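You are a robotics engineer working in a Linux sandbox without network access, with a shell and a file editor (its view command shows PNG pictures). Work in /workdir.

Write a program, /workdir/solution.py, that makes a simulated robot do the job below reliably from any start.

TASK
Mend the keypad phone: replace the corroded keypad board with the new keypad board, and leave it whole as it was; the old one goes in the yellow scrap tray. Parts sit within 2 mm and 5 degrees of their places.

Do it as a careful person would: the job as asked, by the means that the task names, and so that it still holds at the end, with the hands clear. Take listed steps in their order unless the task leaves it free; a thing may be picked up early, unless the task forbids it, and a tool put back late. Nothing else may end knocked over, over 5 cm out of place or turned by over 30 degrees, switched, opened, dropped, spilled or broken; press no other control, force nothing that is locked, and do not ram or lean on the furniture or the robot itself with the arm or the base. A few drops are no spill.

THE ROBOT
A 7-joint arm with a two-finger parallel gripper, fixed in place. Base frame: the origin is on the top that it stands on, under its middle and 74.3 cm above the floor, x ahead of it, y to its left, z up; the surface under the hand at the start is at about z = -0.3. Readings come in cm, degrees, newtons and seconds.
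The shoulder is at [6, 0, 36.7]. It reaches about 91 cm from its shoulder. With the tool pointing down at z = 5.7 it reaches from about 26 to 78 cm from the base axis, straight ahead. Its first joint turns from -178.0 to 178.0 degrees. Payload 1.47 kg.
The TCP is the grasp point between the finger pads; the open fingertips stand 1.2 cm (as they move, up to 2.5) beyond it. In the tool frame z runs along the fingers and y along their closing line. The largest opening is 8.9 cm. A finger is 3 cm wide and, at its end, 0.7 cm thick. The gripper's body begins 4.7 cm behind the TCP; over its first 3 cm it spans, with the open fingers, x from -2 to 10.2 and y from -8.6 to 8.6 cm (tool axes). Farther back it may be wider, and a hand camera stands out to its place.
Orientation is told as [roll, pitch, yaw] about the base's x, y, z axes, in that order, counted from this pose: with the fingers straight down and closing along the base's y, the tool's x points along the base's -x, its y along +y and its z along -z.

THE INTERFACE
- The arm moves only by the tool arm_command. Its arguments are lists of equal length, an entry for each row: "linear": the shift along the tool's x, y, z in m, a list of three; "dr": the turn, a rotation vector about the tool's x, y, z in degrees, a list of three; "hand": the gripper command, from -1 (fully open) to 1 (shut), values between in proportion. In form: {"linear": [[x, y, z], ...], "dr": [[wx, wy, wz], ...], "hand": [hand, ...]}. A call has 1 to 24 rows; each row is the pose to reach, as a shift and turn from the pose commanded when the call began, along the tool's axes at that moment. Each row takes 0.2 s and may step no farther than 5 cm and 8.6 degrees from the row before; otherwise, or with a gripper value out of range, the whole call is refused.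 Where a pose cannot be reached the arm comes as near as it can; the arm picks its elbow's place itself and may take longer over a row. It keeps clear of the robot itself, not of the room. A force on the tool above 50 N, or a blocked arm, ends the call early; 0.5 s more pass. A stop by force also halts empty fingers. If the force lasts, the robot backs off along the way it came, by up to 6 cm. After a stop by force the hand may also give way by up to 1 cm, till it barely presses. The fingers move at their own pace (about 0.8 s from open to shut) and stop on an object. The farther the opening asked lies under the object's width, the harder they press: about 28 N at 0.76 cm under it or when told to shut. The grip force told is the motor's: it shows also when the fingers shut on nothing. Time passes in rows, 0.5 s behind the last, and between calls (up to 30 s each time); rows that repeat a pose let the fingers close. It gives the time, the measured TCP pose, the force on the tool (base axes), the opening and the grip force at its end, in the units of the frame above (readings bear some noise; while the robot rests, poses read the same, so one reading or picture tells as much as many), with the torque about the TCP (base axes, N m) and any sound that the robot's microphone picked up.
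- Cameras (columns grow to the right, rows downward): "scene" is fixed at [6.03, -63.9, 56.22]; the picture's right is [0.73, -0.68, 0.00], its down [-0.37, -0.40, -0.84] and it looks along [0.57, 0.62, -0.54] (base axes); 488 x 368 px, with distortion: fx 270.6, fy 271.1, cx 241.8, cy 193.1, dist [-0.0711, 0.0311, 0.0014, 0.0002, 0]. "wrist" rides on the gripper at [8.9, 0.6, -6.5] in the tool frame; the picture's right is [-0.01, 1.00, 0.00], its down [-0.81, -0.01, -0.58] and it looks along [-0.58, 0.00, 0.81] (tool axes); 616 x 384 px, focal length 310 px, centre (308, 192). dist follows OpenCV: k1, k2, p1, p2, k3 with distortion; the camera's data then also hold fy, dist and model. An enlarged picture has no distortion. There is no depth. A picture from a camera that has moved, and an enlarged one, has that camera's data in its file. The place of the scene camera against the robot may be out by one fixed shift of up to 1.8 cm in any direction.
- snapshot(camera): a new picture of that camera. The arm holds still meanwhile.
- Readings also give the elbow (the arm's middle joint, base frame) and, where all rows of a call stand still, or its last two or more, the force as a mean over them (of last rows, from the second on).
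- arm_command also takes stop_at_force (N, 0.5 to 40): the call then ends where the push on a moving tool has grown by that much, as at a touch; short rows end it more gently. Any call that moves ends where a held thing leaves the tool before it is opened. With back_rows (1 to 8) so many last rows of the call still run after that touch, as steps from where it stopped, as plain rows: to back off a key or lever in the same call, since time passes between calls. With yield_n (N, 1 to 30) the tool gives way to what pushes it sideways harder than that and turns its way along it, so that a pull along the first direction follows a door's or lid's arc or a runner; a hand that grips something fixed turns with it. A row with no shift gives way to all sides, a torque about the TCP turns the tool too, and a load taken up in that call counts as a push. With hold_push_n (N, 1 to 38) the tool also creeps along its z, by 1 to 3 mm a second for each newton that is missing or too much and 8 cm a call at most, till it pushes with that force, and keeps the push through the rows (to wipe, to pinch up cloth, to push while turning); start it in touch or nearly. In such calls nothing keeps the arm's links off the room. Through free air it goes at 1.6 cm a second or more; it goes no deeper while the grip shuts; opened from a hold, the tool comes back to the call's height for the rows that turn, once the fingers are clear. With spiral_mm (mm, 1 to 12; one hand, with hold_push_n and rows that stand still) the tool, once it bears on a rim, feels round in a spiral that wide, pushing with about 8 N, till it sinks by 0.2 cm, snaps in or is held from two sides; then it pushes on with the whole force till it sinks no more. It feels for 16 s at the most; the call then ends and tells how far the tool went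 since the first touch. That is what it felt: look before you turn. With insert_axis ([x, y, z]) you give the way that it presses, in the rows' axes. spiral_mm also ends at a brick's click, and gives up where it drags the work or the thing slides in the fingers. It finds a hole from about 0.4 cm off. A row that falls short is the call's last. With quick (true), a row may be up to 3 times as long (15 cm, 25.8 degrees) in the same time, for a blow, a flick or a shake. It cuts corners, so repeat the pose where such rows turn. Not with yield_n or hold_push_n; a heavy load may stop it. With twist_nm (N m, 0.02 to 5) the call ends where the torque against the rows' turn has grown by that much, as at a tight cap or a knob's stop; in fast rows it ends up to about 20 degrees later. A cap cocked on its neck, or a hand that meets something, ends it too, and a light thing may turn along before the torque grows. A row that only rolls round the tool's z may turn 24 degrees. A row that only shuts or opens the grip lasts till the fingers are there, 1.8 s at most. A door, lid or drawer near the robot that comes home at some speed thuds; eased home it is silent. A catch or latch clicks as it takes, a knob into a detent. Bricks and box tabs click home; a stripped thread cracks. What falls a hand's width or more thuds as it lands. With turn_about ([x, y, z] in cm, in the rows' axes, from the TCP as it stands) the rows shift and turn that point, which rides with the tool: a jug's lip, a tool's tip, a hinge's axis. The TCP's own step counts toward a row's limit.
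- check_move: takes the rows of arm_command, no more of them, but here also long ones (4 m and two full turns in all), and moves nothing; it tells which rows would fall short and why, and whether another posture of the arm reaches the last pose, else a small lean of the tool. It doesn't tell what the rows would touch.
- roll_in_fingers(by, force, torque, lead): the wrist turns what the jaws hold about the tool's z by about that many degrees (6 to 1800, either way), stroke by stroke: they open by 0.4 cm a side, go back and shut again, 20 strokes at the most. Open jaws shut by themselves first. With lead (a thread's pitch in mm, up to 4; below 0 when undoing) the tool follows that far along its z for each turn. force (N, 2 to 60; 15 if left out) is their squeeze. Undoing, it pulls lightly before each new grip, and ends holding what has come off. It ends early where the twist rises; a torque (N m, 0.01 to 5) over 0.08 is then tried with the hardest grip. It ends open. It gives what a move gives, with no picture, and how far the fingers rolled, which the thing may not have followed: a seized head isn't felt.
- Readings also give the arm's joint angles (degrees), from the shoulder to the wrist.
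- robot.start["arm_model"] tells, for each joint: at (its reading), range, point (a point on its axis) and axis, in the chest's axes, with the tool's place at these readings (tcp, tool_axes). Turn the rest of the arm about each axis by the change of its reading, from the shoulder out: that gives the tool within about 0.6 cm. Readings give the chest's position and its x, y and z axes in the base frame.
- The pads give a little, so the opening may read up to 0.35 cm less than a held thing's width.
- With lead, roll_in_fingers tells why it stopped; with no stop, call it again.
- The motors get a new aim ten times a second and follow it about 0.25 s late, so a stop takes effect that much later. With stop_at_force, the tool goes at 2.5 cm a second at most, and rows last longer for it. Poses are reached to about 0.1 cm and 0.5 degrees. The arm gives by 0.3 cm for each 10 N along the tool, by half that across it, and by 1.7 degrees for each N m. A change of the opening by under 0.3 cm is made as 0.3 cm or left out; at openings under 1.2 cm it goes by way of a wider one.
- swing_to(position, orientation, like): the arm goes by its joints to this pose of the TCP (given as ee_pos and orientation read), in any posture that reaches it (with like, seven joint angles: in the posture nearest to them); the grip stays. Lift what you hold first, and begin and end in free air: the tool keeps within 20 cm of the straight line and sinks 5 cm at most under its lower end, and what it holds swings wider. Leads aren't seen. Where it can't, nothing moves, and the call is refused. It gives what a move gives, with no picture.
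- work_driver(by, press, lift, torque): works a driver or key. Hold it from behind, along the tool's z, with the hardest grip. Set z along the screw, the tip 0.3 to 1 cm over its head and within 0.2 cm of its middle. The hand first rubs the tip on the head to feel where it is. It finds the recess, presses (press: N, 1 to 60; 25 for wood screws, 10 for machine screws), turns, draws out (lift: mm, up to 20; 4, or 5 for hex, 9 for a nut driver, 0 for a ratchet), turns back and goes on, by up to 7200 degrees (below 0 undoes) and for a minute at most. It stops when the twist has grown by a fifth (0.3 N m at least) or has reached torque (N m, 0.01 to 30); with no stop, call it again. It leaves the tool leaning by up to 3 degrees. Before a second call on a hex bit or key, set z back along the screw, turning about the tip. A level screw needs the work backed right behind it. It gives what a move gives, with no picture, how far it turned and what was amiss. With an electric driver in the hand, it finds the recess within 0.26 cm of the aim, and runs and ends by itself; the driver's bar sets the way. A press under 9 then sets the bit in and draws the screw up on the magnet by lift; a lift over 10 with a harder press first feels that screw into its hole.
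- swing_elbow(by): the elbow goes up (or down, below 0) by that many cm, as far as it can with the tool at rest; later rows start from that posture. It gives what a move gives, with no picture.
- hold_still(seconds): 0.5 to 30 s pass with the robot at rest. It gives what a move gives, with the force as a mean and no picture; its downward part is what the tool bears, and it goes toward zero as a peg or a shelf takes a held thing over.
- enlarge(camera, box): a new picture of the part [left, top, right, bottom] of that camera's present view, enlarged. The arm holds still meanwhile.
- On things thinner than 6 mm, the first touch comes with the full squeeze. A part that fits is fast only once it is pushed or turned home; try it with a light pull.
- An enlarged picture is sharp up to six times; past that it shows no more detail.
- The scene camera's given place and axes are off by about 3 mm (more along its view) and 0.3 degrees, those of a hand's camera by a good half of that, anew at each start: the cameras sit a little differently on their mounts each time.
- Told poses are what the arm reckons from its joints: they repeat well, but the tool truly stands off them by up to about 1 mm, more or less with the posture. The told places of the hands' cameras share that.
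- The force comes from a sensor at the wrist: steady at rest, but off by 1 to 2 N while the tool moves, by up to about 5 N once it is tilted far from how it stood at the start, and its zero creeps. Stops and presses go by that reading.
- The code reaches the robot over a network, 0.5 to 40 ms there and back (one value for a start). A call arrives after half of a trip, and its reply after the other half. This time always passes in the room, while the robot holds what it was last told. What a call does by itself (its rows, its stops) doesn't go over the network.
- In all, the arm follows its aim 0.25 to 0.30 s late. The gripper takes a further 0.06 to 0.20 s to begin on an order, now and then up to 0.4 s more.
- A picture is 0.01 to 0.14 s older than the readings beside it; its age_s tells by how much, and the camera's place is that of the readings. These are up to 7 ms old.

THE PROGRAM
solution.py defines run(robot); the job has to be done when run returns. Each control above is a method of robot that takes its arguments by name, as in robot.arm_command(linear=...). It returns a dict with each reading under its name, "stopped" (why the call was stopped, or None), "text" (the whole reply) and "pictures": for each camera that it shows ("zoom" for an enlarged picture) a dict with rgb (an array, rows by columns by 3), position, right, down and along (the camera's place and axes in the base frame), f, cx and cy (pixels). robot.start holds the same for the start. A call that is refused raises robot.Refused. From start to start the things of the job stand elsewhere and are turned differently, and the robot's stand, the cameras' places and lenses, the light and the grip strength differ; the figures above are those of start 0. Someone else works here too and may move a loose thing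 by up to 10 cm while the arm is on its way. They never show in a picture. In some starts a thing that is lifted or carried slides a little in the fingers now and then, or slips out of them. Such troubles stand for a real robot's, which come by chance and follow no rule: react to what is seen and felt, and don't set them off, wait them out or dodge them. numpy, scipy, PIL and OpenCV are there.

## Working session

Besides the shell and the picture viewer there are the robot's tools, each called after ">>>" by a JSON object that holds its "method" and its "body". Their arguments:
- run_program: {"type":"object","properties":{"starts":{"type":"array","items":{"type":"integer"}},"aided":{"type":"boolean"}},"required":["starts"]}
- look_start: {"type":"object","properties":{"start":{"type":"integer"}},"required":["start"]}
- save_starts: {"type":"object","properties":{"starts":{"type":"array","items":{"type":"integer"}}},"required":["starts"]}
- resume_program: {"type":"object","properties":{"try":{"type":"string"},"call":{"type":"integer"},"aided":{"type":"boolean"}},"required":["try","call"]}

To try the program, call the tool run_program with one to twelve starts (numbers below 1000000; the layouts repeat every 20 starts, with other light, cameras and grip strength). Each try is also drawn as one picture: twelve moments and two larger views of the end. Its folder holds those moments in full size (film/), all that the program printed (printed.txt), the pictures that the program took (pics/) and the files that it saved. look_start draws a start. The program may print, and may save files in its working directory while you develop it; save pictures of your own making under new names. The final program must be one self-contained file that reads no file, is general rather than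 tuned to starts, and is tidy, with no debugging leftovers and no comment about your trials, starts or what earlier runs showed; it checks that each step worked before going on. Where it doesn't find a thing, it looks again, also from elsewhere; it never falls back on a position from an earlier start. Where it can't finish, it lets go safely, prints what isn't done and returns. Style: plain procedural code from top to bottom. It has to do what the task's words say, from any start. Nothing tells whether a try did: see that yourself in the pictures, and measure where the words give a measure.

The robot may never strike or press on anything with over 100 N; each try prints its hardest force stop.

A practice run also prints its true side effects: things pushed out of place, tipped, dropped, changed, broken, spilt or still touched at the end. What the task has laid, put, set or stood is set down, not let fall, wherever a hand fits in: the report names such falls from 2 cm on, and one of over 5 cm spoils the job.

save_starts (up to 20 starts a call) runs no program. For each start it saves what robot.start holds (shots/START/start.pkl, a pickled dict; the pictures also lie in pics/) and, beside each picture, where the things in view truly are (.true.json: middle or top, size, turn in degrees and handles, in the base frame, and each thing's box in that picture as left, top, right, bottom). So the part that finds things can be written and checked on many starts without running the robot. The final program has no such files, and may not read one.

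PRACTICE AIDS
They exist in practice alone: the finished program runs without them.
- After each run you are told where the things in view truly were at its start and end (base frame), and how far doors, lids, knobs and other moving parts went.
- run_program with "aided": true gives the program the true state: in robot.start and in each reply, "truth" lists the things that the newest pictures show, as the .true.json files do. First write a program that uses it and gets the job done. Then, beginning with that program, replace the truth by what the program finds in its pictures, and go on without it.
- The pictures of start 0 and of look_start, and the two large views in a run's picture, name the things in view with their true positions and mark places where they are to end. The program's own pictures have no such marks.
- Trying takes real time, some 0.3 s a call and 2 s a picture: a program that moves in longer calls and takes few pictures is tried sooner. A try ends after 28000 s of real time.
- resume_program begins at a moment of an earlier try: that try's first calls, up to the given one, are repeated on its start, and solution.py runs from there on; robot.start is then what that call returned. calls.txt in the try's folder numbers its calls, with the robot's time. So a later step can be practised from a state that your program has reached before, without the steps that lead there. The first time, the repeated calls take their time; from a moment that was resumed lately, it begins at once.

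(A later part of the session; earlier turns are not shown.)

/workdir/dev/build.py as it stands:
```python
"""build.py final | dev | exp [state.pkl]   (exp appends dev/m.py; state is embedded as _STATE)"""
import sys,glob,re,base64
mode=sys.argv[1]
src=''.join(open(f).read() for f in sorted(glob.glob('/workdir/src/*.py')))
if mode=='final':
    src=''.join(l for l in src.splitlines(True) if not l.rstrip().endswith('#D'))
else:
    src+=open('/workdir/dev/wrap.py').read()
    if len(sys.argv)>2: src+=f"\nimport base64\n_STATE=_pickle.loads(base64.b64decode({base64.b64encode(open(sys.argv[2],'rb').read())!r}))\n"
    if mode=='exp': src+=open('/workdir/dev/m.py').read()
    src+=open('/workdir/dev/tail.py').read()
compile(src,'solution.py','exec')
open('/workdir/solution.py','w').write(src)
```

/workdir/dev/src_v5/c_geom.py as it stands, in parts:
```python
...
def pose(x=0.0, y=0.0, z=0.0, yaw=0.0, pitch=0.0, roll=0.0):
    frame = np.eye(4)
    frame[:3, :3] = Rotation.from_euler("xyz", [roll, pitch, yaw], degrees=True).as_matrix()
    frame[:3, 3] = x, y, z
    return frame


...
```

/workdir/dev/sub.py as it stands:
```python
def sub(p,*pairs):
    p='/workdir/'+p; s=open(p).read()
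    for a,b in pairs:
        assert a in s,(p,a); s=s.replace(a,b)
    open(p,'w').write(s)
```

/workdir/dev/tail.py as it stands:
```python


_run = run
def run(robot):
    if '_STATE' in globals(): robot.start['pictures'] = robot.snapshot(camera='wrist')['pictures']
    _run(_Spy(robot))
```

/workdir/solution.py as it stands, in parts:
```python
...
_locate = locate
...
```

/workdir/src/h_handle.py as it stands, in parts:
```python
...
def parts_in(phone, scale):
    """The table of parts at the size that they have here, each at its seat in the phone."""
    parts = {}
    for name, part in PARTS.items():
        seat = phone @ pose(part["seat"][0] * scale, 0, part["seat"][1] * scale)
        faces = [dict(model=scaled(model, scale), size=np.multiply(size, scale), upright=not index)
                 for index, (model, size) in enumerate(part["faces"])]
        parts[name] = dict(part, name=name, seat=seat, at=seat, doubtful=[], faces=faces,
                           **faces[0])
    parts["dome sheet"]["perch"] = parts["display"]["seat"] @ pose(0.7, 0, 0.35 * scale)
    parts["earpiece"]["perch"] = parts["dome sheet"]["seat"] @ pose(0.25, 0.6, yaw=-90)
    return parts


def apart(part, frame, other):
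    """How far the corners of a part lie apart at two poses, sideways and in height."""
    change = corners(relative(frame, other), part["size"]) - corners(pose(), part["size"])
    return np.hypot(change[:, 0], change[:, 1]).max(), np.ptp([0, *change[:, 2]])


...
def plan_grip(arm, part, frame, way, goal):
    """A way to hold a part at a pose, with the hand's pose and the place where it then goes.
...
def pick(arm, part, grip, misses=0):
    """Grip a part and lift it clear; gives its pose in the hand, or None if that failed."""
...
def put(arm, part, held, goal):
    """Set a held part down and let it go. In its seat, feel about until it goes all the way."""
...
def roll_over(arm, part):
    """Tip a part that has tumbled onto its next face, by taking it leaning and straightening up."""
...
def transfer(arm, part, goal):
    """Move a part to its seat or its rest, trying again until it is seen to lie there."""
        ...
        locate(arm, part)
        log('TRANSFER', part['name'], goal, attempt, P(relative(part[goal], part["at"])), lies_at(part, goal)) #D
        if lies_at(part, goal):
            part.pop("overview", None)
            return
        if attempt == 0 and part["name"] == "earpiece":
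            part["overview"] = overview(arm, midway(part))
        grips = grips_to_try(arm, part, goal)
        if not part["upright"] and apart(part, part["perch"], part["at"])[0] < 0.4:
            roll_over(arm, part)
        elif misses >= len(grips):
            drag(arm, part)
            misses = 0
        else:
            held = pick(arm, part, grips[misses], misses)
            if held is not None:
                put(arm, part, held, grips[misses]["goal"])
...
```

```bash
cd /workdir && python dev/build.py final && dev/S 055; bash dev/L 055_start305 'HARNESS|SOUGHT|TRANSFER earp|DRAG|BLOCKED|TRUE oblong earp|ROLL|REACH|FAILED earp|STOPPED|Stopped' | cut -c1-150 | sed -n '1,60p'
```

```text
055_start301 fron>1 keym>1 dome>2 disp>1 earp>1 SOUGHT DROP SOUGHT ROLL earp<5 DROP SOUGHT ROLL ROLL SLIP ROLL ROLL SOUGHT ROLL ROLL ROLL ROLL earp>16 DROP SOUGHT earp<2 | Stopped: harness done. Not done: scrap the o
055_start304 REACH fron>1 keym>1 dome>3 disp>1 earp>1 DROP SOUGHT earp<2 DROP SOUGHT ROLL ROLL ROLL earp>7 DROP SOUGHT ROLL earp<4 SOUGHT BLK BLK | Stopped: the earpiece was not found. Not don
055_start305 fron>1 keym>1 dome>2 disp>4 earp>1 DROP SOUGHT ROLL ROLL ROLL earp<6 DROP SOUGHT earp>2 DROP SOUGHT ROLL ROLL earp<5 DROP SOUGHT ROLL ROLL SOUGHT ROLL ROLL ROLL ROLL ROLL ROLL ROLL ROLL ROLL ROLL ROLL ROLL ROLL ROLL ROLL ROLL ROLL ROLL ROLL SLIP SOUGHT | Stopped: the earpiece could not be put in it
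055_start311 fron>1 keym>1 dome>2 disp>1 earp>1 DROP SOUGHT earp<3 DROP SOUGHT DRAG SOUGHT BLK SOUGHT SOUGHT DRAG | Stopped: harness time. Not done: scrap the o
055_start312 fron>1 UP keym>2 b b dome>5 disp>1 earp>1 DROP SOUGHT earp<3 DROP SOUGHT ROLL ROLL ROLL earp>6 DROP SOUGHT ROLL ROLL earp<5 DROP SOUGHT ROLL ROLL ROLL earp>8 | Stopped: harness done. Not done: scrap the o
055_start317 fron>1 keym>1 dome>2 disp>1 earp>1 DROP SOUGHT ROLL earp<6 DROP SOUGHT ROLL ROLL earp>5 DROP SOUGHT earp<3 DROP SOUGHT ROLL ROLL SOUGHT earp>12 | Stopped: harness done. Not done: scrap the o
[338|63] STOPPED [50.67, 20.92, 4.87] [.1, .1, -134.2] F [.3, -.7, 2.0] gap 2.92 grip .1 ['stopped in row 4: the held thing left the tool; th']
[452|80] TRUE oblong earpiece [52.3, 22.7, 2.2] [.6, 1.3, .3] -134.0 0 [2.1, 2.4]
[452|80] TRANSFER earpiece rest 0 [.669 7.511 2.343 -.093 . .] False
[465|82] TRUE oblong earpiece [52.2, 22.7, 3.3] [.6, 1.3, .3] -134.0 3 [3.1, 3.5]
[483|86] TRUE oblong earpiece [47.3, 28.4, -.1] [.6, 1.3, .3] -134.0 0 [-.3, .0]
[483|86] TRANSFER earpiece rest 1 [.063 .009 -.005 -.381 -. .] True
[492|89] TRUE oblong earpiece [47.3, 28.4, -.1] [.6, 1.3, .3] -134.0 0 [-.3, .0]
[492|89] TRANSFER earpiece seat 0 [-.64 -7.482 -2.338 .488 . .] False
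[519|91] TRUE oblong earpiece [47.3, 28.4, 1.0] [.6, 1.3, .3] -135.0 0 [.8, 1.1]
[523|91] HARNESS DROP seat -1.17 -2.59
[534|94] TRUE oblong earpiece [54.2, 28.4, .0] [.6, 1.3, .3] 136.0 90 [-.3, .3]
[562|105] SOUGHT earpiece [54.203 28.386 -.315 135.888 -. .] .6 False .6
[562|105] TRUE oblong earpiece [54.2, 28.4, .0] [.6, 1.3, .3] 136.0 90 [-.3, .3]
[562|105] TRANSFER earpiece seat 1 [-5.387 -2.616 -2.445 -89.91 -. .] False
[586|106] TRUE oblong earpiece [54.2, 28.4, 1.1] [.6, 1.3, .3] -145.0 90 [.8, 1.4]
[606|110] TRUE oblong earpiece [47.9, 17.0, 2.4] [.6, 1.3, .3] -53.0 90 [2.1, 2.7]
[606|110] TRANSFER earpiece seat 2 [7.098 .844 -.04 -90.072 -. .] False
[606|110] ROLL
[621|111] TRUE oblong earpiece [48.0, 17.1, 3.4] [.6, 1.3, .3] 34.0 90 [3.1, 3.7]
[641|115] TRUE oblong earpiece [47.9, 17.1, 2.2] [.6, 1.3, .3] -44.0 180 [2.1, 2.4]
[641|115] TRANSFER earpiece seat 3 [7.125 .814 -.239 -89.222 15.449 1.038] False
[641|115] ROLL
[666|116] TRUE oblong earpiece [47.9, 17.1, 3.3] [.6, 1.3, .3] -43.0 180 [3.1, 3.5]
[684|120] TRUE oblong earpiece [47.9, 17.1, 2.4] [.6, 1.3, .3] 123.0 90 [2.1, 2.7]
[684|120] TRANSFER earpiece seat 4 [7.102 .795 -.052 -90.258 -. .] False
[684|120] ROLL
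[700|121] TRUE oblong earpiece [47.9, 17.1, 3.5] [.6, 1.3, .3] 44.0 90 [3.2, 3.8]
[718|125] TRUE oblong earpiece [47.9, 17.1, 2.2] [.6, 1.3, .3] 136.0 0 [2.1, 2.4]
[718|125] TRANSFER earpiece seat 5 [7.064 .756 -.014 -90.08 -. .] False
[735|126] TRUE oblong earpiece [47.9, 17.2, 3.3] [.6, 1.3, .3] 136.0 0 [3.1, 3.4]
[759|130] TRUE oblong earpiece [52.3, 22.7, 2.2] [.6, 1.3, .3] -134.0 0 [2.1, 2.4]
[759|130] TRANSFER earpiece seat 6 [.031 .055 -.033 -.55 -. .] True
[768|133] TRUE oblong earpiece [52.3, 22.7, 2.2] [.6, 1.3, .3] -134.0 0 [2.1, 2.4]
[768|133] TRANSFER earpiece rest 0 [.704 7.543 2.321 .77 -. .] False
[782|135] TRUE oblong earpiece [52.3, 22.7, 3.3] [.6, 1.3, .3] -134.0 0 [3.2, 3.5]
[785|135] HARNESS DROP rest -1.08 -4.67
[796|138] TRUE oblong earpiece [45.9, 33.1, -.1] [.6, 1.3, .3] 148.0 0 [-.3, .0]
[824|149] SOUGHT earpiece [45.973 33.065 -.243 148.242 . .] .79 True .3
[824|149] TRUE oblong earpiece [45.9, 33.1, -.1] [.6, 1.3, .3] 148.0 0 [-.3, .0]
[824|149] TRANSFER earpiece rest 1 [-2.306 -4.279 -.036 -77.556 . .] False
[842|150] TRUE oblong earpiece [45.9, 33.1, .9] [.6, 1.3, .3] 148.0 0 [.8, 1.1]
[862|154] TRUE oblong earpiece [47.4, 28.5, -.1] [.6, 1.3, .3] -135.0 0 [-.3, .0]
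[862|154] TRANSFER earpiece rest 2 [-.027 .026 -.002 -.823 . .] True
[871|157] TRUE oblong earpiece [47.4, 28.5, -.1] [.6, 1.3, .3] -135.0 0 [-.3, .0]
[871|157] TRANSFER earpiece seat 0 [-.708 -7.492 -2.358 -.557 . .] False
[889|159] TRUE oblong earpiece [47.4, 28.5, 1.0] [.6, 1.3, .3] -135.0 0 [.8, 1.1]
[893|159] HARNESS DROP seat .66 -3.77
[904|162] TRUE oblong earpiece [49.1, 24.9, 4.3] [.6, 1.3, .3] -154.0 5 [4.1, 4.5]
[932|173] SOUGHT earpiece [46.569 29.432 -.256 -95.477 -. .] .78 False .3
[932|173] TRUE oblong earpiece [49.1, 24.9, 4.3] [.6, 1.3, .3] -154.0 5 [4.1, 4.5]
[932|173] TRANSFER earpiece seat 1 [-.814 -8.818 -2.386 38.725 -. .] False
[951|174] TRUE oblong earpiece [46.5, 29.5, 1.0] [.6, 1.3, .3] 84.0 180 [.8, 1.1]
[972|178] TRUE oblong earpiece [47.8, 17.2, 2.2] [.6, 1.3, .3] -45.0 180 [2.1, 2.4]
[972|178] TRANSFER earpiece seat 2 [7.055 .642 -.005 -90.416 . .] False
[972|178] ROLL
[988|179] TRUE oblong earpiece [47.8, 17.2, 3.3] [.6, 1.3, .3] -45.0 180 [3.1, 3.5]
[1006|183] TRUE oblong earpiece [47.9, 17.1, 2.4] [.6, 1.3, .3] 118.0 90 [2.1, 2.7]
[1006|183] TRANSFER earpiece seat 3 [7.095 .714 -.031 -90.013 -. -.] False
[1006|183] ROLL
[1028|184] TRUE oblong earpiece [47.9, 17.2, 3.5] [.6, 1.3, .3] 45.0 90 [3.2, 3.8]
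```

```bash
cd /workdir && bash dev/L 055_start305 | sed -n '/^\[1[1-3][0-9][0-9]|/p' | grep -vE 'measure|clearances|candidate|triangulated|below|miss' | cut -c1-150 | head -70; echo; bash dev/L 055_start301 'HARNESS|SOUGHT|TRANSFER earp|DRAG|BLOCKED|TRUE oblong earp|ROLL|REACH|FAILED earp|STOPPED|Stopped' | cut -c1-120 | sed -n '38,90p'
```

```text
[1102|194] LOCATE earpiece [.012 .02 -.013 -.121 . .] .78 True .3
[1102|194] TRUE oblong earpiece [52.3, 22.7, 2.2] [.6, 1.3, .3] -135.0 0 [2.1, 2.4]
[1102|194] TRANSFER earpiece seat 5 [.012 .02 -.006 -.121 . .] True
[1111|197] LOCATE earpiece [-.033 -.005 .022 -.106 . .] .84 True .3
[1111|197] TRUE oblong earpiece [52.3, 22.7, 2.2] [.6, 1.3, .3] -135.0 0 [2.1, 2.4]
[1111|197] TRANSFER earpiece rest 0 [.675 7.516 2.341 -.227 . .] False
[1122|198] STOPPED [51.84, 22.2, 5.05] [.1, -10.9, -134.6] F [.2, .0, .0] gap 1.2 grip 3.3 ['stopped in row 4: the held thing left the tool; th']
[1123|198] STOPPED [51.92, 22.25, 5.21] [.3, -10.8, -134.7] F [1.5, -.3, 2.1] gap 1.12 grip .5 ['stopped in row 4: the held thing left the tool; th']
[1124|198] grip .178 .139 [51.83, 22.29, 5.19] [.4, -10.7, -134.7] F [1.8, .0, 3.4] gap 1.12 grip .0 []
[1124|198] PICK FAILED earpiece 
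[1135|201] LOCATE earpiece [.36 .38 .074 -5.316 -. .] .79 True .3
[1135|201] TRUE oblong earpiece [52.3, 22.2, 2.3] [.6, 1.3, .3] -140.0 2 [2.2, 2.5]
[1144|204] TRANSFER earpiece rest 1 [1.022 7.89 2.391 -5.246 -. .] False
[1164|204] grip .028 -.000 [51.83, 21.72, 4.99] [.0, -11.0, -139.3] F [.7, -.2, .1] gap 1.27 grip 17.4 []
[1167|205] up [51.82, 21.7, 6.09] [.0, -11.0, -139.3] F [.2, .0, -.2] gap 1.27 grip 15.9 []
[1167|205] TRUE oblong earpiece [52.3, 22.2, 3.4] [.6, 1.3, .3] -139.0 2 [3.3, 3.6]
[1170|205] HARNESS DROP rest 1.15 -1.29
[1181|208] LOCATE earpiece [-1.245 -.422 .574 -16.634 . .] .19 False .3
[1181|208] TRUE oblong earpiece [50.6, 21.4, 2.5] [.6, 1.3, .3] 56.0 92 [2.1, 2.8]
[1185|209] newly dark .42 [50.344 20.699 1.093 -115.286 . .]
[1209|219] SOUGHT earpiece [50.692 21.314 2.124 -120.282 -. .] .74 False .6
[1209|219] TRUE oblong earpiece [50.6, 21.4, 2.5] [.6, 1.3, .3] 56.0 92 [2.1, 2.8]
[1209|219] TRANSFER earpiece rest 2 [2.828 7.297 2.331 13.92 -. .] False
[1237|219] grip .019 .005 [50.32, 20.74, 5.28] [.0, -10.9, -120.4] F [.3, .0, .1] gap 1.27 grip 15.1 []
[1240|220] up [50.33, 20.7, 6.36] [.1, -10.9, -120.4] F [.4, .2, .1] gap 1.27 grip 15.9 []
[1240|220] TRUE oblong earpiece [50.6, 21.3, 3.5] [.6, 1.3, .3] 52.0 92 [3.2, 3.8]
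[1245|221] hover [.019 -.077 .342 -.011 -.261 -.099] [6.9, 29.9, 13.3, 129.1, .6, 25.1, 62.4]
[1246|221] down [47.39, 17.64, 5.46] [-.1, -7.6, 135.8] F [-.2, -.2, 1.1] gap 1.27 grip 15.3 ['stopped in row 6: the force on the tool changed by']
[1247|221] at [.033 -.049 -.058 -.011 -.261 -.099]
[1258|224] LOCATE earpiece [-.245 .011 .158 -1.533 -. .] .71 False .6
[1258|224] TRUE oblong earpiece [47.9, 17.0, 2.6] [.6, 1.3, .3] 56.0 90 [2.3, 3.0]
[1258|224] TRANSFER earpiece rest 3 [7.811 8.345 2.495 -91.533 -. .] False
[1258|224] ROLL
[1265|224] grip -.041 .161 [46.92, 18.15, 4.85] [.2, 64.3, 134.0] F [2.2, -1.5, 4.5] gap 1.33 grip 16.1 []
[1268|225] up [46.86, 18.14, 5.81] [.3, 64.0, 134.3] F [2.2, -.9, -1.2] gap 1.33 grip 16.0 []
[1268|225] TRUE oblong earpiece [47.9, 17.0, 3.6] [.6, 1.3, .3] 56.0 90 [3.3, 3.9]
[1272|226] hover [.348 -.006 .161 -.049 .184 -.192] [-7.1, 36.2, 22.3, 122.7, -2.5, 31.0, 58.7]
[1273|226] down [49.29, 15.71, 4.85] [.0, -14.0, 135.6] F [.0, -.2, 1.3] gap 1.33 grip 16.2 ['stopped in row 3: the force on the tool changed by']
[1274|226] at [.35 .001 .154 -.049 .184 -.192]
[1285|229] LOCATE earpiece [-.695 .088 .212 .734 . .] .68 False .3
[1285|229] TRUE oblong earpiece [48.2, 16.7, 2.5] [.6, 1.3, .3] -43.0 178 [2.3, 2.7]
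[1294|232] TRANSFER earpiece rest 4 [7.877 8.807 2.54 -88.949 . .] False
[1302|232] grip .028 .020 [47.71, 17.15, 5.18] [.2, -11.0, 136.6] F [-.1, -.2, .3] gap 1.27 grip 18.6 []
[1305|233] up [47.74, 17.12, 6.18] [.2, -11.0, 136.6] F [-.1, -.2, .4] gap 1.27 grip 18.9 []
[1305|233] TRUE oblong earpiece [48.2, 16.6, 3.5] [.6, 1.3, .3] -43.0 178 [3.3, 3.7]
[1309|234] hover [-.039 .023 .303 .121 -.016 .098] [-2.6, 33.0, 21.3, 127.4, -4.2, 27.2, 64.0]
[1310|234] down [47.3, 17.67, 5.15] [.1, -11.0, 135.9] F [.1, -.1, .7] gap 1.27 grip 18.9 ['stopped in row 4: the force on the tool changed by']
[1311|234] at [-.032 .015 .173 .121 -.016 .098]
[1322|237] LOCATE earpiece [-.07 -.052 .21 .25 . .] .7 False .3
[1322|237] TRUE oblong earpiece [47.8, 17.2, 2.4] [.6, 1.3, .3] -44.0 175 [2.2, 2.6]
[1322|237] TRANSFER earpiece rest 5 [7.749 8.17 2.547 -89.75 . .] False
[1322|237] ROLL
[1329|237] grip -.142 .071 [46.67, 18.32, 4.76] [-.2, 64.0, 135.6] F [.7, -1.3, 3.1] gap 1.44 grip 17.2 []
[1329|237] PICK FAILED earpiece 
[1341|240] LOCATE earpiece [-.033 .042 .222 -7.099 -. -.] .42 False .3
[1341|240] TRUE oblong earpiece [47.7, 17.3, 2.4] [.6, 1.3, .3] -69.0 174 [2.2, 2.6]
[1345|241] newly dark .59 [47.57 16.399 1.093 136.048 . .]
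[1370|251] SOUGHT earpiece [47.785 17.212 2.354 111.989 -. -.] .69 False .3
[1370|251] TRUE oblong earpiece [47.7, 17.3, 2.4] [.6, 1.3, .3] -69.0 174 [2.2, 2.6]
[1370|251] TRANSFER earpiece rest 6 [7.796 8.073 2.561 -113.809 -. -.] False
[1370|251] ROLL
[1372|251] STOPPED [48.0, 16.51, 6.6] [.0, 57.8, -86.1] F [-1.6, -1.3, .7] gap 8.88 grip .0 ['the wrist leant on something, up to 15 N', 'stopped in r
[1376|252] UNWIND [-50.3, 75.2, 76.4, 125.0, -84.8, 70.3, 139.2]
[1385|254] LOCATE earpiece [.066 -.019 .062 -.102 . -.] .71 False .3
[1385|254] TRUE oblong earpiece [47.7, 17.3, 2.4] [.6, 1.3, .3] -69.0 174 [2.2, 2.6]
[1385|254] TRANSFER earpiece rest 7 [7.751 8.021 2.368 -113.911 . -.] False
[1385|254] ROLL
[1387|254] STOPPED [48.05, 16.69, 6.74] [.5, 56.9, -87.9] F [-1.5, -1.2, .7] gap 8.88 grip .0 ['the forearm leant on something, up to 24 N', 'stopped 
[1397|257] LOCATE earpiece [-.007 .015 .109 .13 . -.] .73 False .3
[1397|257] TRUE oblong earpiece [47.7, 17.3, 2.4] [.6, 1.3, .3] -69.0 174 [2.2, 2.6]

[741|148] TRUE oblong earpiece [51.0, 17.3, 2.5] [.7, 1.4, .4] 142.0 180 [2.3, 2.7]
[741|148] TRANSFER earpiece rest 2 [8.136 8.11 2.619 -89.839 -. -.] False
[741|148] ROLL
[757|148] PICK FAILED earpiece 
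[769|151] TRUE oblong earpiece [50.6, 16.8, 2.5] [.7, 1.4, .4] 141.0 180 [2.3, 2.7]
[778|154] TRANSFER earpiece rest 3 [8.857 8.112 2.628 -90.581 -. .] False
[787|155] TRUE oblong earpiece [50.5, 16.7, 3.6] [.7, 1.4, .4] 141.0 180 [3.4, 3.8]
[804|159] TRUE oblong earpiece [51.0, 17.4, 2.5] [.7, 1.4, .4] 142.0 180 [2.3, 2.7]
[804|159] TRANSFER earpiece rest 4 [8.108 8.071 2.615 -90.174 -. -.] False
[804|159] ROLL
[834|160] TRUE oblong earpiece [51.1, 17.5, 3.6] [.7, 1.4, .4] 141.0 180 [3.4, 3.8]
[835|160] STOPPED [50.47, 17.95, 5.83] [.3, 44.5, 142.5] F [-.5, -.7, 1.4] gap 1.24 grip .0 ['stopped in row 7: the held
[835|160] CARRY STOPPED
[835|160] TRUE oblong earpiece [51.3, 17.3, 2.5] [.7, 1.4, .4] 131.0 180 [2.3, 2.7]
[848|164] TRUE oblong earpiece [51.3, 17.3, 2.5] [.7, 1.4, .4] 131.0 180 [2.3, 2.7]
[848|164] TRANSFER earpiece rest 5 [7.909 8.342 2.607 -101.017 -. .] False
[860|165] TRUE oblong earpiece [51.3, 17.3, 3.6] [.7, 1.4, .4] 131.0 180 [3.4, 3.7]
[879|169] TRUE oblong earpiece [51.0, 17.4, 2.5] [.7, 1.4, .4] 142.0 180 [2.3, 2.7]
[879|169] TRANSFER earpiece rest 6 [8.162 7.978 2.587 -90.227 -. -.] False
[879|169] ROLL
[895|169] PICK FAILED earpiece 
[907|172] TRUE oblong earpiece [51.0, 17.4, 2.5] [.7, 1.4, .4] 141.0 180 [2.3, 2.7]
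[907|172] TRANSFER earpiece rest 7 [8.061 7.979 2.593 -90.818 -. -.] False
[907|172] ROLL
[917|172] STOPPED [49.76, 18.48, 4.97] [.0, 64.1, 141.4] F [-.8, -1.2, 3.2] gap .87 grip .0 ['stopped in row 4: the held
[918|172] PICK FAILED earpiece 
[930|175] TRUE oblong earpiece [52.3, 19.0, 2.5] [.7, 1.4, .4] 140.0 180 [2.3, 2.7]
[967|189] SOUGHT earpiece [52.282 19.076 2.322 140.567 -. -.] .67 False .4
[967|189] TRUE oblong earpiece [52.3, 19.0, 2.5] [.7, 1.4, .4] 140.0 180 [2.3, 2.7]
[967|189] TRANSFER earpiece rest 8 [6.064 8.074 2.614 -91.721 -. -.] False
[987|190] TRUE oblong earpiece [52.2, 19.0, 3.6] [.7, 1.4, .4] 140.0 180 [3.4, 3.7]
[987|190] PICK FAILED earpiece 
[999|193] TRUE oblong earpiece [52.2, 19.0, 2.5] [.7, 1.4, .4] 140.0 180 [2.3, 2.7]
[999|193] TRANSFER earpiece rest 9 [6.043 8.042 2.601 -91.862 -. -.] False
[1024|194] TRUE oblong earpiece [52.2, 19.0, 3.6] [.7, 1.4, .4] 140.0 179 [3.4, 3.8]
[1044|198] TRUE oblong earpiece [51.0, 17.3, 2.5] [.7, 1.4, .4] 142.0 180 [2.3, 2.7]
[1044|198] TRANSFER earpiece rest 10 [8.141 8.132 2.604 -90.047 . .] False
[1044|198] ROLL
[1066|198] PICK FAILED earpiece 
[1078|201] TRUE oblong earpiece [51.1, 17.4, 2.5] [.7, 1.4, .4] 141.0 180 [2.3, 2.7]
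[1078|201] TRANSFER earpiece rest 11 [7.969 8.129 2.609 -90.681 -. .] False
[1078|201] ROLL
[1107|201] PICK FAILED earpiece 
[1119|204] TRUE oblong earpiece [51.7, 18.1, 2.5] [.7, 1.4, .4] 134.0 180 [2.3, 2.7]
[1128|207] TRANSFER earpiece rest 12 [7.063 8.167 2.603 -97.306 . .] False
[1152|208] TRUE oblong earpiece [51.7, 18.1, 3.6] [.7, 1.4, .4] 134.0 180 [3.4, 3.8]
[1170|212] TRUE oblong earpiece [51.0, 17.3, 2.5] [.7, 1.4, .4] 142.0 180 [2.3, 2.7]
[1170|212] TRANSFER earpiece rest 13 [8.139 8.128 2.618 -90.194 -. .] False
[1170|212] ROLL
[1182|213] TRUE oblong earpiece [51.1, 17.4, 3.6] [.7, 1.4, .4] 141.0 180 [3.4, 3.8]
[1200|217] TRUE oblong earpiece [51.1, 17.2, 2.7] [.7, 1.4, .4] -51.0 90 [2.3, 3.0]
[1200|217] TRANSFER earpiece rest 14 [8.12 8.264 2.6 -90.338 -. -.] False
[1200|217] ROLL
```

```bash
cd /workdir && cat > /tmp/e.py <<'E'
import sys; sys.path.insert(0,'/workdir/dev')
from sub import sub
sub('src/h_handle.py',
('''parts["dome sheet"]["seat"] @ pose(0.25, 0.6, yaw=-90)''','''parts["display"]["seat"] @ pose(0, 1.1 * scale, yaw=-90)'''),
('''apart(part, part["perch"], part["at"])[0] < 0.4:''','''apart(part, part["perch"], part["at"])[0] < 0.25:'''))
E
python /tmp/e.py; cp dev/m.py dev/m_drop3.py; cat > dev/m.py <<'E'
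import time as _time
_T0=_time.time(); _locate = locate
def locate(arm, part, doubt=0.0):
    if _time.time()-_T0>2400: raise RuntimeError('harness time')
    _locate(arm, part, doubt)
def scrap_board(arm):
    part = arm['parts']['earpiece']
    for n in range(2):
        if _time.time()-_T0>1600: break
        locate(arm, part)
        held = pick(arm, part, plan_grip(arm, part, part['at'], part['holds'][1], 'perch'))
        if held is not None:
            put(arm, part, held, 'perch'); locate(arm, part); roll_over(arm, part)
        transfer(arm, part, 'rest')
    raise RuntimeError('harness done')
E
python dev/build.py exp
bash dev/L 055_start304 'HARNESS|SOUGHT|TRANSFER earp|DRAG|BLOCKED|TRUE oblong earp|ROLL|REACH|FAILED earp|STOPPED|Stopped|LOCATE earp|newly' | cut -c1-130 | tail -22; echo;  bash dev/L 055_start311 'HARNESS|SOUGHT|TRANSFER earp|DRAG|BLOCKED|TRUE oblong earp|ROLL|REACH|FAILED earp|STOPPED|Stopped|clearances' | sed 's/np.float64//g'| cut -c1-130 | tail -28
```

```text
[1126|201] TRANSFER earpiece rest 0 [.599 7.518 2.405 .338 . .] False
[1147|202] STOPPED [41.93, 24.78, 5.68] [.1, -11.0, -.3] F [-.3, -.5, .7] gap 1.08 grip .0 ['stopped in row 6: the held thing left
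[1149|203] TRUE oblong earpiece [40.9, 24.7, 1.8] [.6, 1.3, .3] 175.0 0 [1.6, 1.9]
[1149|203] PICK FAILED earpiece 
[1161|206] LOCATE earpiece [-.032 .255 .053 -4.915 -. .] .46 True .3
[1161|206] TRUE oblong earpiece [40.9, 24.7, 1.8] [.6, 1.3, .3] 175.0 0 [1.6, 1.9]
[1166|207] newly dark .25 [44.019 26.191 .867 -.35 . .]
[1664|401] SOUGHT earpiece [41.261 25.097 1.885 -3.458 -1.451 2.345] .6 False .3
[1664|401] TRUE oblong earpiece [40.9, 24.7, 1.8] [.6, 1.3, .3] 175.0 0 [1.6, 1.9]
[1664|401] TRANSFER earpiece rest 1 [.611 7.841 2.318 -2.771 -1.451 2.345] False
[1668|401] BLOCKED [40.56, 25.16, 5.06] [.1, -11.0, 176.7] F [-.1, -1.2, 2.2] gap 1.89 grip .1 ['stopped in row 10: the force on t
[1679|404] LOCATE earpiece [.025 -.025 -.004 2.377 -4.112 5.106] .6 False .7
[1679|404] TRUE oblong earpiece [40.9, 24.7, 1.8] [.6, 1.3, .3] 175.0 0 [1.6, 1.9]
[1679|404] TRANSFER earpiece rest 2 [.635 7.815 2.313 -.56 -5.655 7.399] False
[1697|404] PICK FAILED earpiece 
[1711|407] LOCATE earpiece [.026 -.102 -.096 -3.275 5.272 -7.676] .51 True .3
[1711|407] TRUE oblong earpiece [40.9, 24.7, 1.8] [.6, 1.3, .3] 175.0 0 [1.6, 1.9]
[1711|407] TRANSFER earpiece rest 3 [.671 7.726 2.26 -3.115 . .] False
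[1718|407] BLOCKED [41.45, 25.75, 4.85] [.3, -11.1, 86.4] F [-.3, -1.1, 1.6] gap 1.29 grip .0 ['stopped in row 10: the force on th
[1730|410] LOCATE earpiece [-.082 .017 .053 -.813 -. -.] .45 True .3
[1730|410] TRUE oblong earpiece [40.9, 24.7, 1.8] [.6, 1.3, .3] 175.0 0 [1.6, 1.9]
[1735|411] newly dark .28 [40.627 23.132 .867 -3.802 . .]

[537|108] TRUE oblong earpiece [51.9, 18.7, 2.7] [.7, 1.5, .4] -134.0 0 [2.6, 2.9]
[537|108] TRANSFER earpiece rest 0 [.105 7.506 2.629 -.024 . .] False
[552|110] TRUE oblong earpiece [52.0, 18.7, 3.9] [.7, 1.5, .4] -134.0 2 [3.7, 4.1]
[555|110] HARNESS DROP rest .04 -3.13
[566|113] TRUE oblong earpiece [57.1, 24.2, .6] [.7, 1.5, .4] -112.0 0 [.4, .8]
[594|124] SOUGHT earpiece [57.101 24.221 .361 -111.302 -1.03 -.403] .63 True .4
[594|124] TRUE oblong earpiece [57.1, 24.2, .6] [.7, 1.5, .4] -112.0 0 [.4, .8]
[594|124] TRANSFER earpiece rest 1 [-7.465 7.369 .444 22.604 -1.03 -.403] False
[594|124] clearances [(-.75), (-.75), (-.75), (-.75), (-.75), (-.75), (-.75), (-.75)]
[594|124] DRAG earpiece [57.106 24.227 .728 -90. . .]
[620|127] TRUE oblong earpiece [57.1, 24.3, .6] [.7, 1.5, .4] -110.0 0 [.4, .8]
[1160|343] SOUGHT earpiece [51.728 18.359 1.865 -132.892 -14.896 2.678] .57 False .7
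[1160|343] TRUE oblong earpiece [57.1, 24.3, .6] [.7, 1.5, .4] -110.0 0 [.4, .8]
[1160|343] TRANSFER earpiece rest 2 [.485 7.563 1.948 1.014 -14.896 2.678] False
[1160|343] clearances [(0.21), (0.21), (0.21), (0.21), (0.21), (0.21), (0.21), (0.21)]
[1165|343] BLOCKED [51.32, 17.89, 5.39] [-.2, -10.8, -132.7] F [.4, -.1, 1.8] gap 2.05 grip .0 ['stopped in row 10: the force on t
[1175|346] TRUE oblong earpiece [57.1, 24.3, .6] [.7, 1.5, .4] -110.0 0 [.4, .8]
[1557|496] SOUGHT earpiece [52.179 19.044 2.965 -134.762 -20.534 -2.289] .61 False .7
[1557|496] TRUE oblong earpiece [57.1, 24.3, .6] [.7, 1.5, .4] -110.0 0 [.4, .8]
[1557|496] TRANSFER earpiece rest 3 [-.322 7.413 3.048 -.855 -20.534 -2.289] False
[1557|496] clearances [(1.29), (1.29), (1.29), (1.29), (1.29), (1.29), (1.29), (1.29)]
[1572|496] PICK FAILED earpiece 
[1584|499] TRUE oblong earpiece [57.1, 24.3, .6] [.7, 1.5, .4] -110.0 0 [.4, .8]
[1986|655] SOUGHT earpiece [57.149 24.311 .393 -109.271 . -.] .7 True .4
[1986|655] TRUE oblong earpiece [57.1, 24.3, .6] [.7, 1.5, .4] -110.0 0 [.4, .8]
[1986|655] TRANSFER earpiece rest 4 [-7.563 7.341 .476 24.636 . -.] False
[1986|655] clearances [(-.71), (-.71), (-.71), (-.71), (-.71), (-.71), (-.71), (-.71)]
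[1986|655] DRAG earpiece [57.149 24.311 .76 -90. . .]
```

>>> {"method": "run_program", "body": {"starts": [304,305,311,312,301], "aided": true}}

```text
start 304: the program ran to its end; ended at 2490 s after 1898 calls; force stops 0; side effects: none; picture: runs/056_start304/film.png
truly, at the start (base frame, cm): new keypad board middle [68.7, 28.7, 0.9], turned -1.0 degrees; rubber keymat middle [48.3, 24.7, 2.4], turned -1.0 degrees; red front shell middle [45.6, 24.7, 2.1], turned -1.0 degrees; yellow scrap tray top [60.2, 16.4, 0.0], turned 10.0 degrees; yellow scrap tray middle [60.2, 16.4, 0.6], turned 10.0 degrees
truly, at the end (base frame, cm): new keypad board middle [68.7, 28.7, 0.9], turned -1.0 degrees; small display middle [40.5, 10.8, -0.2], turned -1.0 degrees; white dome sheet middle [30.1, 25.3, 0.8], turned -1.0 degrees; rubber keymat middle [22.9, 25.4, 1.0], turned -1.0 degrees; red front shell middle [26.7, 33.6, 1.2], turned -1.0 degrees; corroded keypad board middle [43.9, 30.4, -0.2], turned 178.0 degrees; keypad phone leaflet middle [48.0, 52.2, 12.0], turned -1.0 degrees; yellow scrap tray middle [60.2, 16.4, 0.6], turned 10.0 degrees; circuit board mat middle [68.8, 32.4, 0.2], turned -1.0 degrees; spare parts mat middle [26.7, 26.1, 0.2], turned -1.0 degrees; copper heat plate middle [12.6, 32.4, 0.9], turned -1.0 degrees; camera bezel middle [12.2, 25.9, 1.0], turned -1.0 degrees
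Stopped: harness time. Not done: scrap the old board, rebuild it on the new board, close the shell.

start 305: the program ran to its end; ended at 1564 s after 1255 calls; force stops 0; side effects: kp old board was dropped, not set down; picture: runs/056_start305/film.png
truly, at the start (base frame, cm): new keypad board middle [36.7, 3.0, 1.2], turned -132.0 degrees; rubber keymat middle [47.5, 17.8, 2.4], turned -134.0 degrees; red front shell middle [49.3, 19.6, 2.1], turned -134.0 degrees; yellow scrap tray top [29.6, 29.8, 0.1], turned -161.0 degrees; yellow scrap tray middle [29.6, 29.8, 0.8], turned -161.0 degrees; circuit board mat middle [39.5, 0.5, 0.4], turned -132.0 degrees
truly, at the end (base frame, cm): new keypad board middle [36.7, 3.0, 1.2], turned -132.0 degrees; oblong earpiece middle [55.2, 55.6, -0.1], turned -54.0 degrees; small display middle [42.7, 33.0, -0.1], turned -134.0 degrees; white dome sheet middle [60.6, 30.2, 1.0], turned -134.0 degrees; rubber keymat middle [65.5, 35.4, 1.2], turned -134.0 degrees; red front shell middle [68.8, 27.2, 1.4], turned -134.0 degrees; corroded keypad board middle [64.2, 13.6, -0.1], turned -135.0 degrees; yellow scrap tray top [29.6, 29.8, 0.1], turned -161.0 degrees; spare parts mat middle [63.3, 32.5, 0.4], turned -134.0 degrees; camera bezel middle [72.6, 42.7, 1.0], turned -134.0 degrees; copper heat plate middle [77.0, 38.0, 1.0], turned -134.0 degrees; selfie camera middle [68.8, 46.9, 1.1], turned -134.0 degrees; vibration motor middle [66.7, 52.2, 1.1], turned -134.0 degrees; keypad phone leaflet middle [70.3, 2.1, 13.8], turned -135.0 degrees; loudspeaker box middle [76.7, 46.9, 1.1], turned -134.0 degrees; narrow cover plate middle [80.6, 41.7, 1.0], turned -134.0 degrees
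Stopped: the earpiece was not found. Not done: scrap the old board, rebuild it on the new board, close the shell.

start 311: the program ran to its end; ended at 1838 s after 1571 calls; force stops 0; side effects: none; picture: runs/056_start311/film.png
truly, at the start (base frame, cm): new keypad board middle [36.2, -2.9, 1.3], turned -141.0 degrees; rubber keymat middle [46.6, 13.1, 2.9], turned -134.0 degrees; red front shell middle [48.6, 15.1, 2.6], turned -134.0 degrees; yellow scrap tray top [32.9, 20.3, 0.3], turned -136.0 degrees; yellow scrap tray middle [32.9, 20.3, 1.1], turned -136.0 degrees; spare parts mat middle [62.5, 28.1, 0.5], turned -134.0 degrees; circuit board mat middle [38.3, -5.5, 0.5], turned -141.0 degrees; camera bezel middle [72.0, 38.6, 1.2], turned -134.0 degrees
truly, at the end (base frame, cm): new keypad board middle [36.2, -2.9, 1.3], turned -141.0 degrees; oblong earpiece middle [51.1, 15.6, 2.9], turned -33.0 degrees; small display middle [42.0, 28.4, 0.1], turned -134.0 degrees; white dome sheet middle [59.5, 25.5, 1.1], turned -134.0 degrees; rubber keymat middle [64.9, 31.1, 1.4], turned -134.0 degrees; red front shell middle [68.0, 22.8, 1.6], turned -134.0 degrees; corroded keypad board middle [48.6, 15.2, 2.7], turned -134.0 degrees; yellow scrap tray top [32.9, 20.3, 0.3], turned -136.0 degrees; spare parts mat middle [62.5, 28.1, 0.5], turned -134.0 degrees; yellow scrap tray middle [32.9, 20.3, 1.1], turned -136.0 degrees; keypad phone leaflet middle [74.0, 1.8, 14.0], turned -136.0 degrees; circuit board mat middle [38.3, -5.5, 0.5], turned -141.0 degrees; camera bezel middle [72.0, 38.6, 1.2], turned -134.0 degrees; copper heat plate middle [76.4, 33.9, 1.2], turned -134.0 degrees; narrow cover plate middle [79.7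, 37.4, 1.2], turned -134.0 degrees; loudspeaker box middle [75.8, 42.5, 1.3], turned -134.0 degrees
Stopped: the earpiece could not be put in its place. Not done: scrap the old board, rebuild it on the new board, close the shell.

start 312: the program ran to its end; ended at 1789 s after 1375 calls; force stops 1, the hardest at 50 N; side effects: kp old board was dropped, not set down; picture: runs/056_start312/film.png
truly, at the start (base frame, cm): new keypad board middle [42.3, -1.8, 1.4], turned -137.0 degrees; rubber keymat middle [52.3, 10.8, 2.6], turned -136.0 degrees; red front shell middle [54.1, 12.6, 2.3], turned -136.0 degrees; yellow scrap tray top [28.5, 9.0, 0.2], turned -140.0 degrees; circuit board mat middle [44.7, -4.4, 0.5], turned -137.0 degrees; keypad phone leaflet middle [69.9, -7.9, 12.2], turned -137.0 degrees; yellow scrap tray middle [28.5, 9.0, 0.9], turned -140.0 degrees
truly, at the end (base frame, cm): new keypad board middle [42.3, -1.8, 1.4], turned -137.0 degrees; oblong earpiece middle [52.6, 21.5, 0.0], turned 44.0 degrees; small display middle [48.0, 26.1, 0.0], turned -135.0 degrees; white dome sheet middle [65.6, 22.6, 1.2], turned -136.0 degrees; rubber keymat middle [71.2, 28.2, 1.3], turned -136.0 degrees; red front shell middle [73.8, 19.9, 1.5], turned -136.0 degrees; corroded keypad board middle [71.7, 8.9, 0.1], turned -138.0 degrees; yellow scrap tray top [28.5, 9.0, 0.2], turned -140.0 degrees; yellow scrap tray middle [28.5, 9.0, 0.9], turned -140.0 degrees; spare parts mat middle [68.4, 25.2, 0.5], turned -136.0 degrees; circuit board mat middle [44.7, -4.4, 0.5], turned -137.0 degrees; keypad phone leaflet middle [69.9, -7.9, 12.2], turned -137.0 degrees
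Stopped: harness done. Not done: scrap the old board, rebuild it on the new board, close the shell.

start 301: the program ran to its end; ended at 1930 s after 1621 calls; force stops 0; side effects: none; picture: runs/056_start301/film.png
truly, at the start (base frame, cm): new keypad board middle [42.1, 1.3, 1.2], turned -133.0 degrees; rubber keymat middle [50.7, 17.9, 2.7], turned -128.0 degrees; red front shell middle [52.4, 20.2, 2.4], turned -128.0 degrees; yellow scrap tray top [35.1, 20.5, 0.1], turned -151.0 degrees; circuit board mat middle [44.7, -1.2, 0.4], turned -133.0 degrees; keypad phone leaflet middle [72.6, 2.3, 12.5], turned -129.0 degrees; yellow scrap tray middle [35.1, 20.5, 0.9], turned -151.0 degrees
truly, at the end (base frame, cm): new keypad board middle [42.1, 1.3, 1.2], turned -133.0 degrees; oblong earpiece middle [54.9, 20.9, 2.7], turned -30.0 degrees; small display middle [44.5, 32.7, -0.1], turned -128.0 degrees; white dome sheet middle [62.0, 31.3, 1.0], turned -128.0 degrees; rubber keymat middle [67.0, 37.8, 1.2], turned -128.0 degrees; red front shell middle [70.7, 29.9, 1.5], turned -128.0 degrees; corroded keypad board middle [52.5, 20.2, 2.5], turned -128.0 degrees; yellow scrap tray top [35.1, 20.5, 0.1], turned -151.0 degrees; spare parts mat middle [65.0, 34.5, 0.4], turned -128.0 degrees; yellow scrap tray middle [35.1, 20.5, 0.9], turned -151.0 degrees; keypad phone leaflet middle [72.6, 2.3, 12.5], turned -129.0 degrees; circuit board mat middle [44.7, -1.2, 0.4], turned -133.0 degrees; selfie camera middle [69.7, 49.3, 1.1], turned -128.0 degrees; vibration motor middle [67.4, 53.9, 1.1], turned -128.0 degrees; small parts mat middle [77.0, 49.8, 0.3], turned -128.0 degrees
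Stopped: the earpiece could not be put in its place. Not done: scrap the old board, rebuild it on the new board, close the shell.
```

```bash
cd /workdir && python dev/build.py final && dev/S 056 | cut -c1-260; for s in 305 311; do echo == $s; bash dev/L 056_start$s | awk '/ROLL/{f=1} f' | grep -vE 'clearances|candidate|triangulated|below|measure earpiece 3' | cut -c1-165 | head -34; done
```

```text
056_start301 fron>1 keym>1 dome>2 disp>1 earp>1 ROLL earp>1 ROLL | Stopped: the earpiece could not be put in it
056_start304 fron>1 UP keym>7 dome>2 disp>1 earp>1 ROLL ROLL SOUGHT SOUGHT BLK ROLL SOUGHT DRAG | Stopped: harness time. Not done: scrap the o
056_start305 fron>1 keym>2 dome>2 disp>1 earp>1 ROLL ROLL | Stopped: the earpiece was not found. Not don
056_start311 fron>1 keym>1 b b dome>4 disp>1 earp>1 ROLL | Stopped: the earpiece could not be put in it
056_start312 fron>1 UNSEEN REACH REACH REACH REACH REACH SOUGHT keym>2 dome>2 disp>2 earp>1 ROLL SOUGHT ROLL ROLL SOUGHT earp>8 | Stopped: harness done. Not done: scrap the o
== 305
[497|92] ROLL
[508|92] miss [-.02 .017 .006 -.185 -.299 -.125] [106.0, 80.3, -55.9, 118.7, 1.3, 29.6, 114.4]
[509|92] grip .028 .020 [50.18, 21.22, 4.71] [-.5, 63.7, 134.0] F [2.0, -.9, -1.2] gap 1.27 grip 16.8 []
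[512|93] measure earpiece 1 [.042 .017 -. 1.544] .7 free [-.059 -.002 -.337 1.406 .761 -.132] .85 bow .0
[512|93] up [50.15, 21.21, 5.8] [-.5, 63.7, 134.0] F [2.0, -.9, -1.4] gap 1.27 grip 17.1 []
[512|93] TRUE oblong earpiece [51.3, 20.1, 3.3] [.6, 1.3, .3] 135.0 0 [3.2, 3.5]
[515|94] measure earpiece 1 [-.005 -.007 -. 1.029] .83 free [-.057 -.02 -.193 1.083 .332 -.207] .86 bow .0
[516|94] hover [.383 -.035 .094 .018 .205 .073] [22.8, 38.5, -4.5, 112.1, 23.8, 37.9, 43.3]
[517|94] down [53.0, 18.62, 4.54] [.0, -12.9, 135.9] F [-.4, -.4, .6] gap 1.27 grip 16.8 ['stopped in row 8: the force on the tool changed by']
[518|94] at [-.191 .014 -.043 .018 .205 .073]
[530|97] LOCATE earpiece [-.375 .02 -.044 -.39 -. .] .66 False .6
[530|97] TRUE oblong earpiece [51.6, 20.0, 2.4] [.6, 1.3, .3] -36.0 90 [2.1, 2.7]
[530|97] TRANSFER earpiece rest 0 [3.166 8.895 2.314 -90.39 -. .] False
[540|98] miss [.023 . .017 -.034 .1 -.107] [28.7, 36.3, -6.8, 116.4, 25.7, 34.4, 45.4]
[541|98] grip .019 .011 [51.06, 20.49, 5.27] [-.1, -10.9, 135.4] F [-.3, .1, .6] gap 1.27 grip 15.6 []
[544|99] measure earpiece 1 [-.016 .087 -. -3.43] .62 free [.289 .011 -.253 .946 -3.551 .554] .99 bow .0
[544|99] up [51.05, 20.46, 6.3] [-.1, -10.9, 135.4] F [.1, -.3, .5] gap 1.27 grip 16.1 []
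[544|99] TRUE oblong earpiece [51.5, 20.0, 3.4] [.6, 1.3, .3] 47.0 90 [3.1, 3.7]
[547|100] measure earpiece 1 [.001 .03 -. .288] .99 free [.033 .03 -.031 .312 -.452 .153] 1.0 bow .0
[548|100] hover [.013 .039 .321 -.025 .046 -.] [32.2, 34.7, -8.8, 118.5, 22.9, 31.8, 48.9]
[549|100] down [50.88, 20.73, 5.22] [.0, -7.3, 135.8] F [.2, -.1, .8] gap 1.27 grip 16.6 ['stopped in row 8: the force on the tool changed by']
[550|100] at [-.01 -.038 -.289 -.025 .046 -.]
[561|103] LOCATE earpiece [-.244 -.027 -.105 .483 . -.] .69 False .6
[561|103] TRUE oblong earpiece [51.5, 20.1, 2.4] [.6, 1.3, .3] -35.0 90 [2.1, 2.7]
[561|103] TRANSFER earpiece rest 1 [3.119 8.764 2.284 -89.517 . -.] False
[577|103] miss [-.023 .013 -.014 -.204 -. -.04] [28.3, 36.4, -6.4, 116.1, 25.1, 34.6, 45.2]
[578|103] grip .019 -.018 [51.01, 20.57, 5.21] [.0, -11.0, 136.1] F [-.4, -.3, .5] gap 1.27 grip 17.5 []
[581|104] measure earpiece 1 [-.015 .032 -. 3.184] .6 free [.251 .046 -.226 1.661 -2.978 1.13] .99 bow .0
[581|104] up [51.01, 20.57, 6.31] [.0, -11.0, 136.1] F [-.3, -.1, .0] gap 1.27 grip 17.9 []
[581|104] TRUE oblong earpiece [51.5, 20.1, 3.5] [.6, 1.3, .3] -130.0 90 [3.2, 3.8]
[584|105] measure earpiece 1 [-. .03 -. .43] .97 free [.059 -.03 -.054 .549 -.768 .03] 1.0 bow .0
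[586|105] hover [-.006 -.003 .371 .247 .015 -.198] [31.2, 34.8, -8.1, 118.3, 23.1, 32.1, 48.2]
[587|105] down [50.88, 20.7, 5.19] [-.2, -8.0, 136.1] F [-.2, -.1, .9] gap 1.27 grip 18.5 ['stopped in row 8: the force on the tool changed by']
[588|105] at [.008 -.017 -.269 .247 .015 -.198]
== 311
[524|95] ROLL
[533|95] miss [.015 -.022 .002 .137 .2 .018] [110.7, 85.4, -56.8, 126.4, 15.3, 23.1, 103.9]
[534|95] grip -.021 -.003 [49.78, 16.97, 5.12] [-.5, 63.8, 134.9] F [-.9, 1.9, -1.2] gap 1.49 grip 15.8 []
[537|96] measure earpiece 1 [.039 -.019 -. -2.286] .6 free [.047 -.014 -.098 -.583 -5.792 .544] .78 bow .0
[537|96] up [49.78, 16.96, 6.21] [-.5, 63.8, 134.9] F [-1.0, 2.0, -1.5] gap 1.49 grip 15.4 []
[537|96] TRUE oblong earpiece [50.9, 15.8, 3.8] [.7, 1.5, .4] 135.0 0 [3.6, 4.0]
[540|97] measure earpiece 1 [-.001 -.001 -. -.205] .72 free [-.155 .004 -.281 -.219 6.784 .035] .79 bow .0
[541|97] hover [.331 .022 .102 -.055 -.082 -.222] [30.5, 34.6, -13.8, 120.1, 26.4, 31.8, 39.8]
[542|97] down [52.16, 14.56, 5.23] [.0, -6.5, 135.8] F [.5, -.5, .6] gap 1.49 grip 15.1 ['stopped in row 6: the force on the tool changed by']
[543|97] at [-.053 .015 .028 -.055 -.082 -.222]
[554|100] LOCATE earpiece [-.274 -.004 -.002 .149 -. -.] .7 False .7
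[554|100] TRUE oblong earpiece [51.0, 15.7, 2.9] [.7, 1.5, .4] -34.0 90 [2.6, 3.2]
[554|100] TRANSFER earpiece rest 0 [2.898 8.927 2.642 -89.851 -. -.] False
[564|101] miss [.017 .005 -.004 -.077 .1 .085] [31.5, 34.1, -13.9, 120.1, 30.9, 35.8, 36.8]
[565|101] grip .028 -.001 [50.51, 16.19, 5.8] [.1, -10.9, 136.1] F [.6, -.8, .6] gap 1.43 grip 16.8 []
[568|102] measure earpiece 1 [-.045 -.001 -. -4.663] .58 free [.333 -.026 -.284 -2.446 -3.428 -1.439] .99 bow .0
[568|102] up [50.51, 16.25, 6.9] [.1, -10.9, 136.1] F [.5, -.8, .5] gap 1.43 grip 17.1 []
[568|102] TRUE oblong earpiece [51.0, 15.7, 4.0] [.7, 1.5, .4] 47.0 90 [3.6, 4.3]
[571|103] measure earpiece 1 [. -. -. -.596] .99 free [.035 .03 -.029 -.368 -.37 .123] 1.0 bow .0
[572|103] hover [.043 .023 .375 -.055 -.142 -.198] [34.4, 32.3, -15.3, 122.6, 29.0, 32.5, 39.7]
[573|103] down [50.38, 16.29, 5.74] [-.2, -7.6, 136.0] F [.6, -.6, .6] gap 1.43 grip 17.2 ['stopped in row 8: the force on the tool changed by']
[574|103] at [.021 .002 -.305 -.055 -.142 -.198]
[585|106] LOCATE earpiece [-.273 -.02 -.041 .117 -. -.] .73 False .7
[585|106] TRUE oblong earpiece [51.0, 15.7, 2.9] [.7, 1.5, .4] -34.0 90 [2.6, 3.2]
[585|106] TRANSFER earpiece rest 1 [2.882 8.927 2.623 -89.883 -. -.] False
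[597|106] miss [.011 -.014 .007 -.045 -.1 -.109] [30.7, 34.0, -13.1, 120.2, 30.7, 35.5, 36.8]
[598|106] grip .058 .039 [50.55, 16.17, 5.82] [.1, -10.8, 136.1] F [.7, -.7, .7] gap 1.4 grip 16.6 []
[601|107] measure earpiece 1 [.554 -.299 -. .335] .61 free [.261 -.025 -.28 .831 -3.425 .068] .99 bow .0
[601|107] up [50.54, 16.17, 6.86] [.1, -10.8, 136.1] F [.7, -.8, .5] gap 1.4 grip 15.9 []
[601|107] TRUE oblong earpiece [51.1, 15.6, 3.9] [.7, 1.5, .4] -58.0 90 [3.6, 4.2]
[604|108] measure earpiece 1 [-. .06 -. .924] .99 free [.033 .061 -.028 .934 -.366 .079] 1.0 bow .0
[605|108] hover [-.03 -.007 .383 -.029 .075 -.] [34.2, 32.2, -15.0, 122.6, 28.0, 32.4, 40.5]
[606|108] down [50.42, 16.3, 5.77] [.0, -7.3, 136.0] F [.6, -.7, .9] gap 1.4 grip 16.8 ['stopped in row 8: the force on the tool changed by']
[607|108] at [-.045 -.021 -.317 -.029 .075 -.]
```

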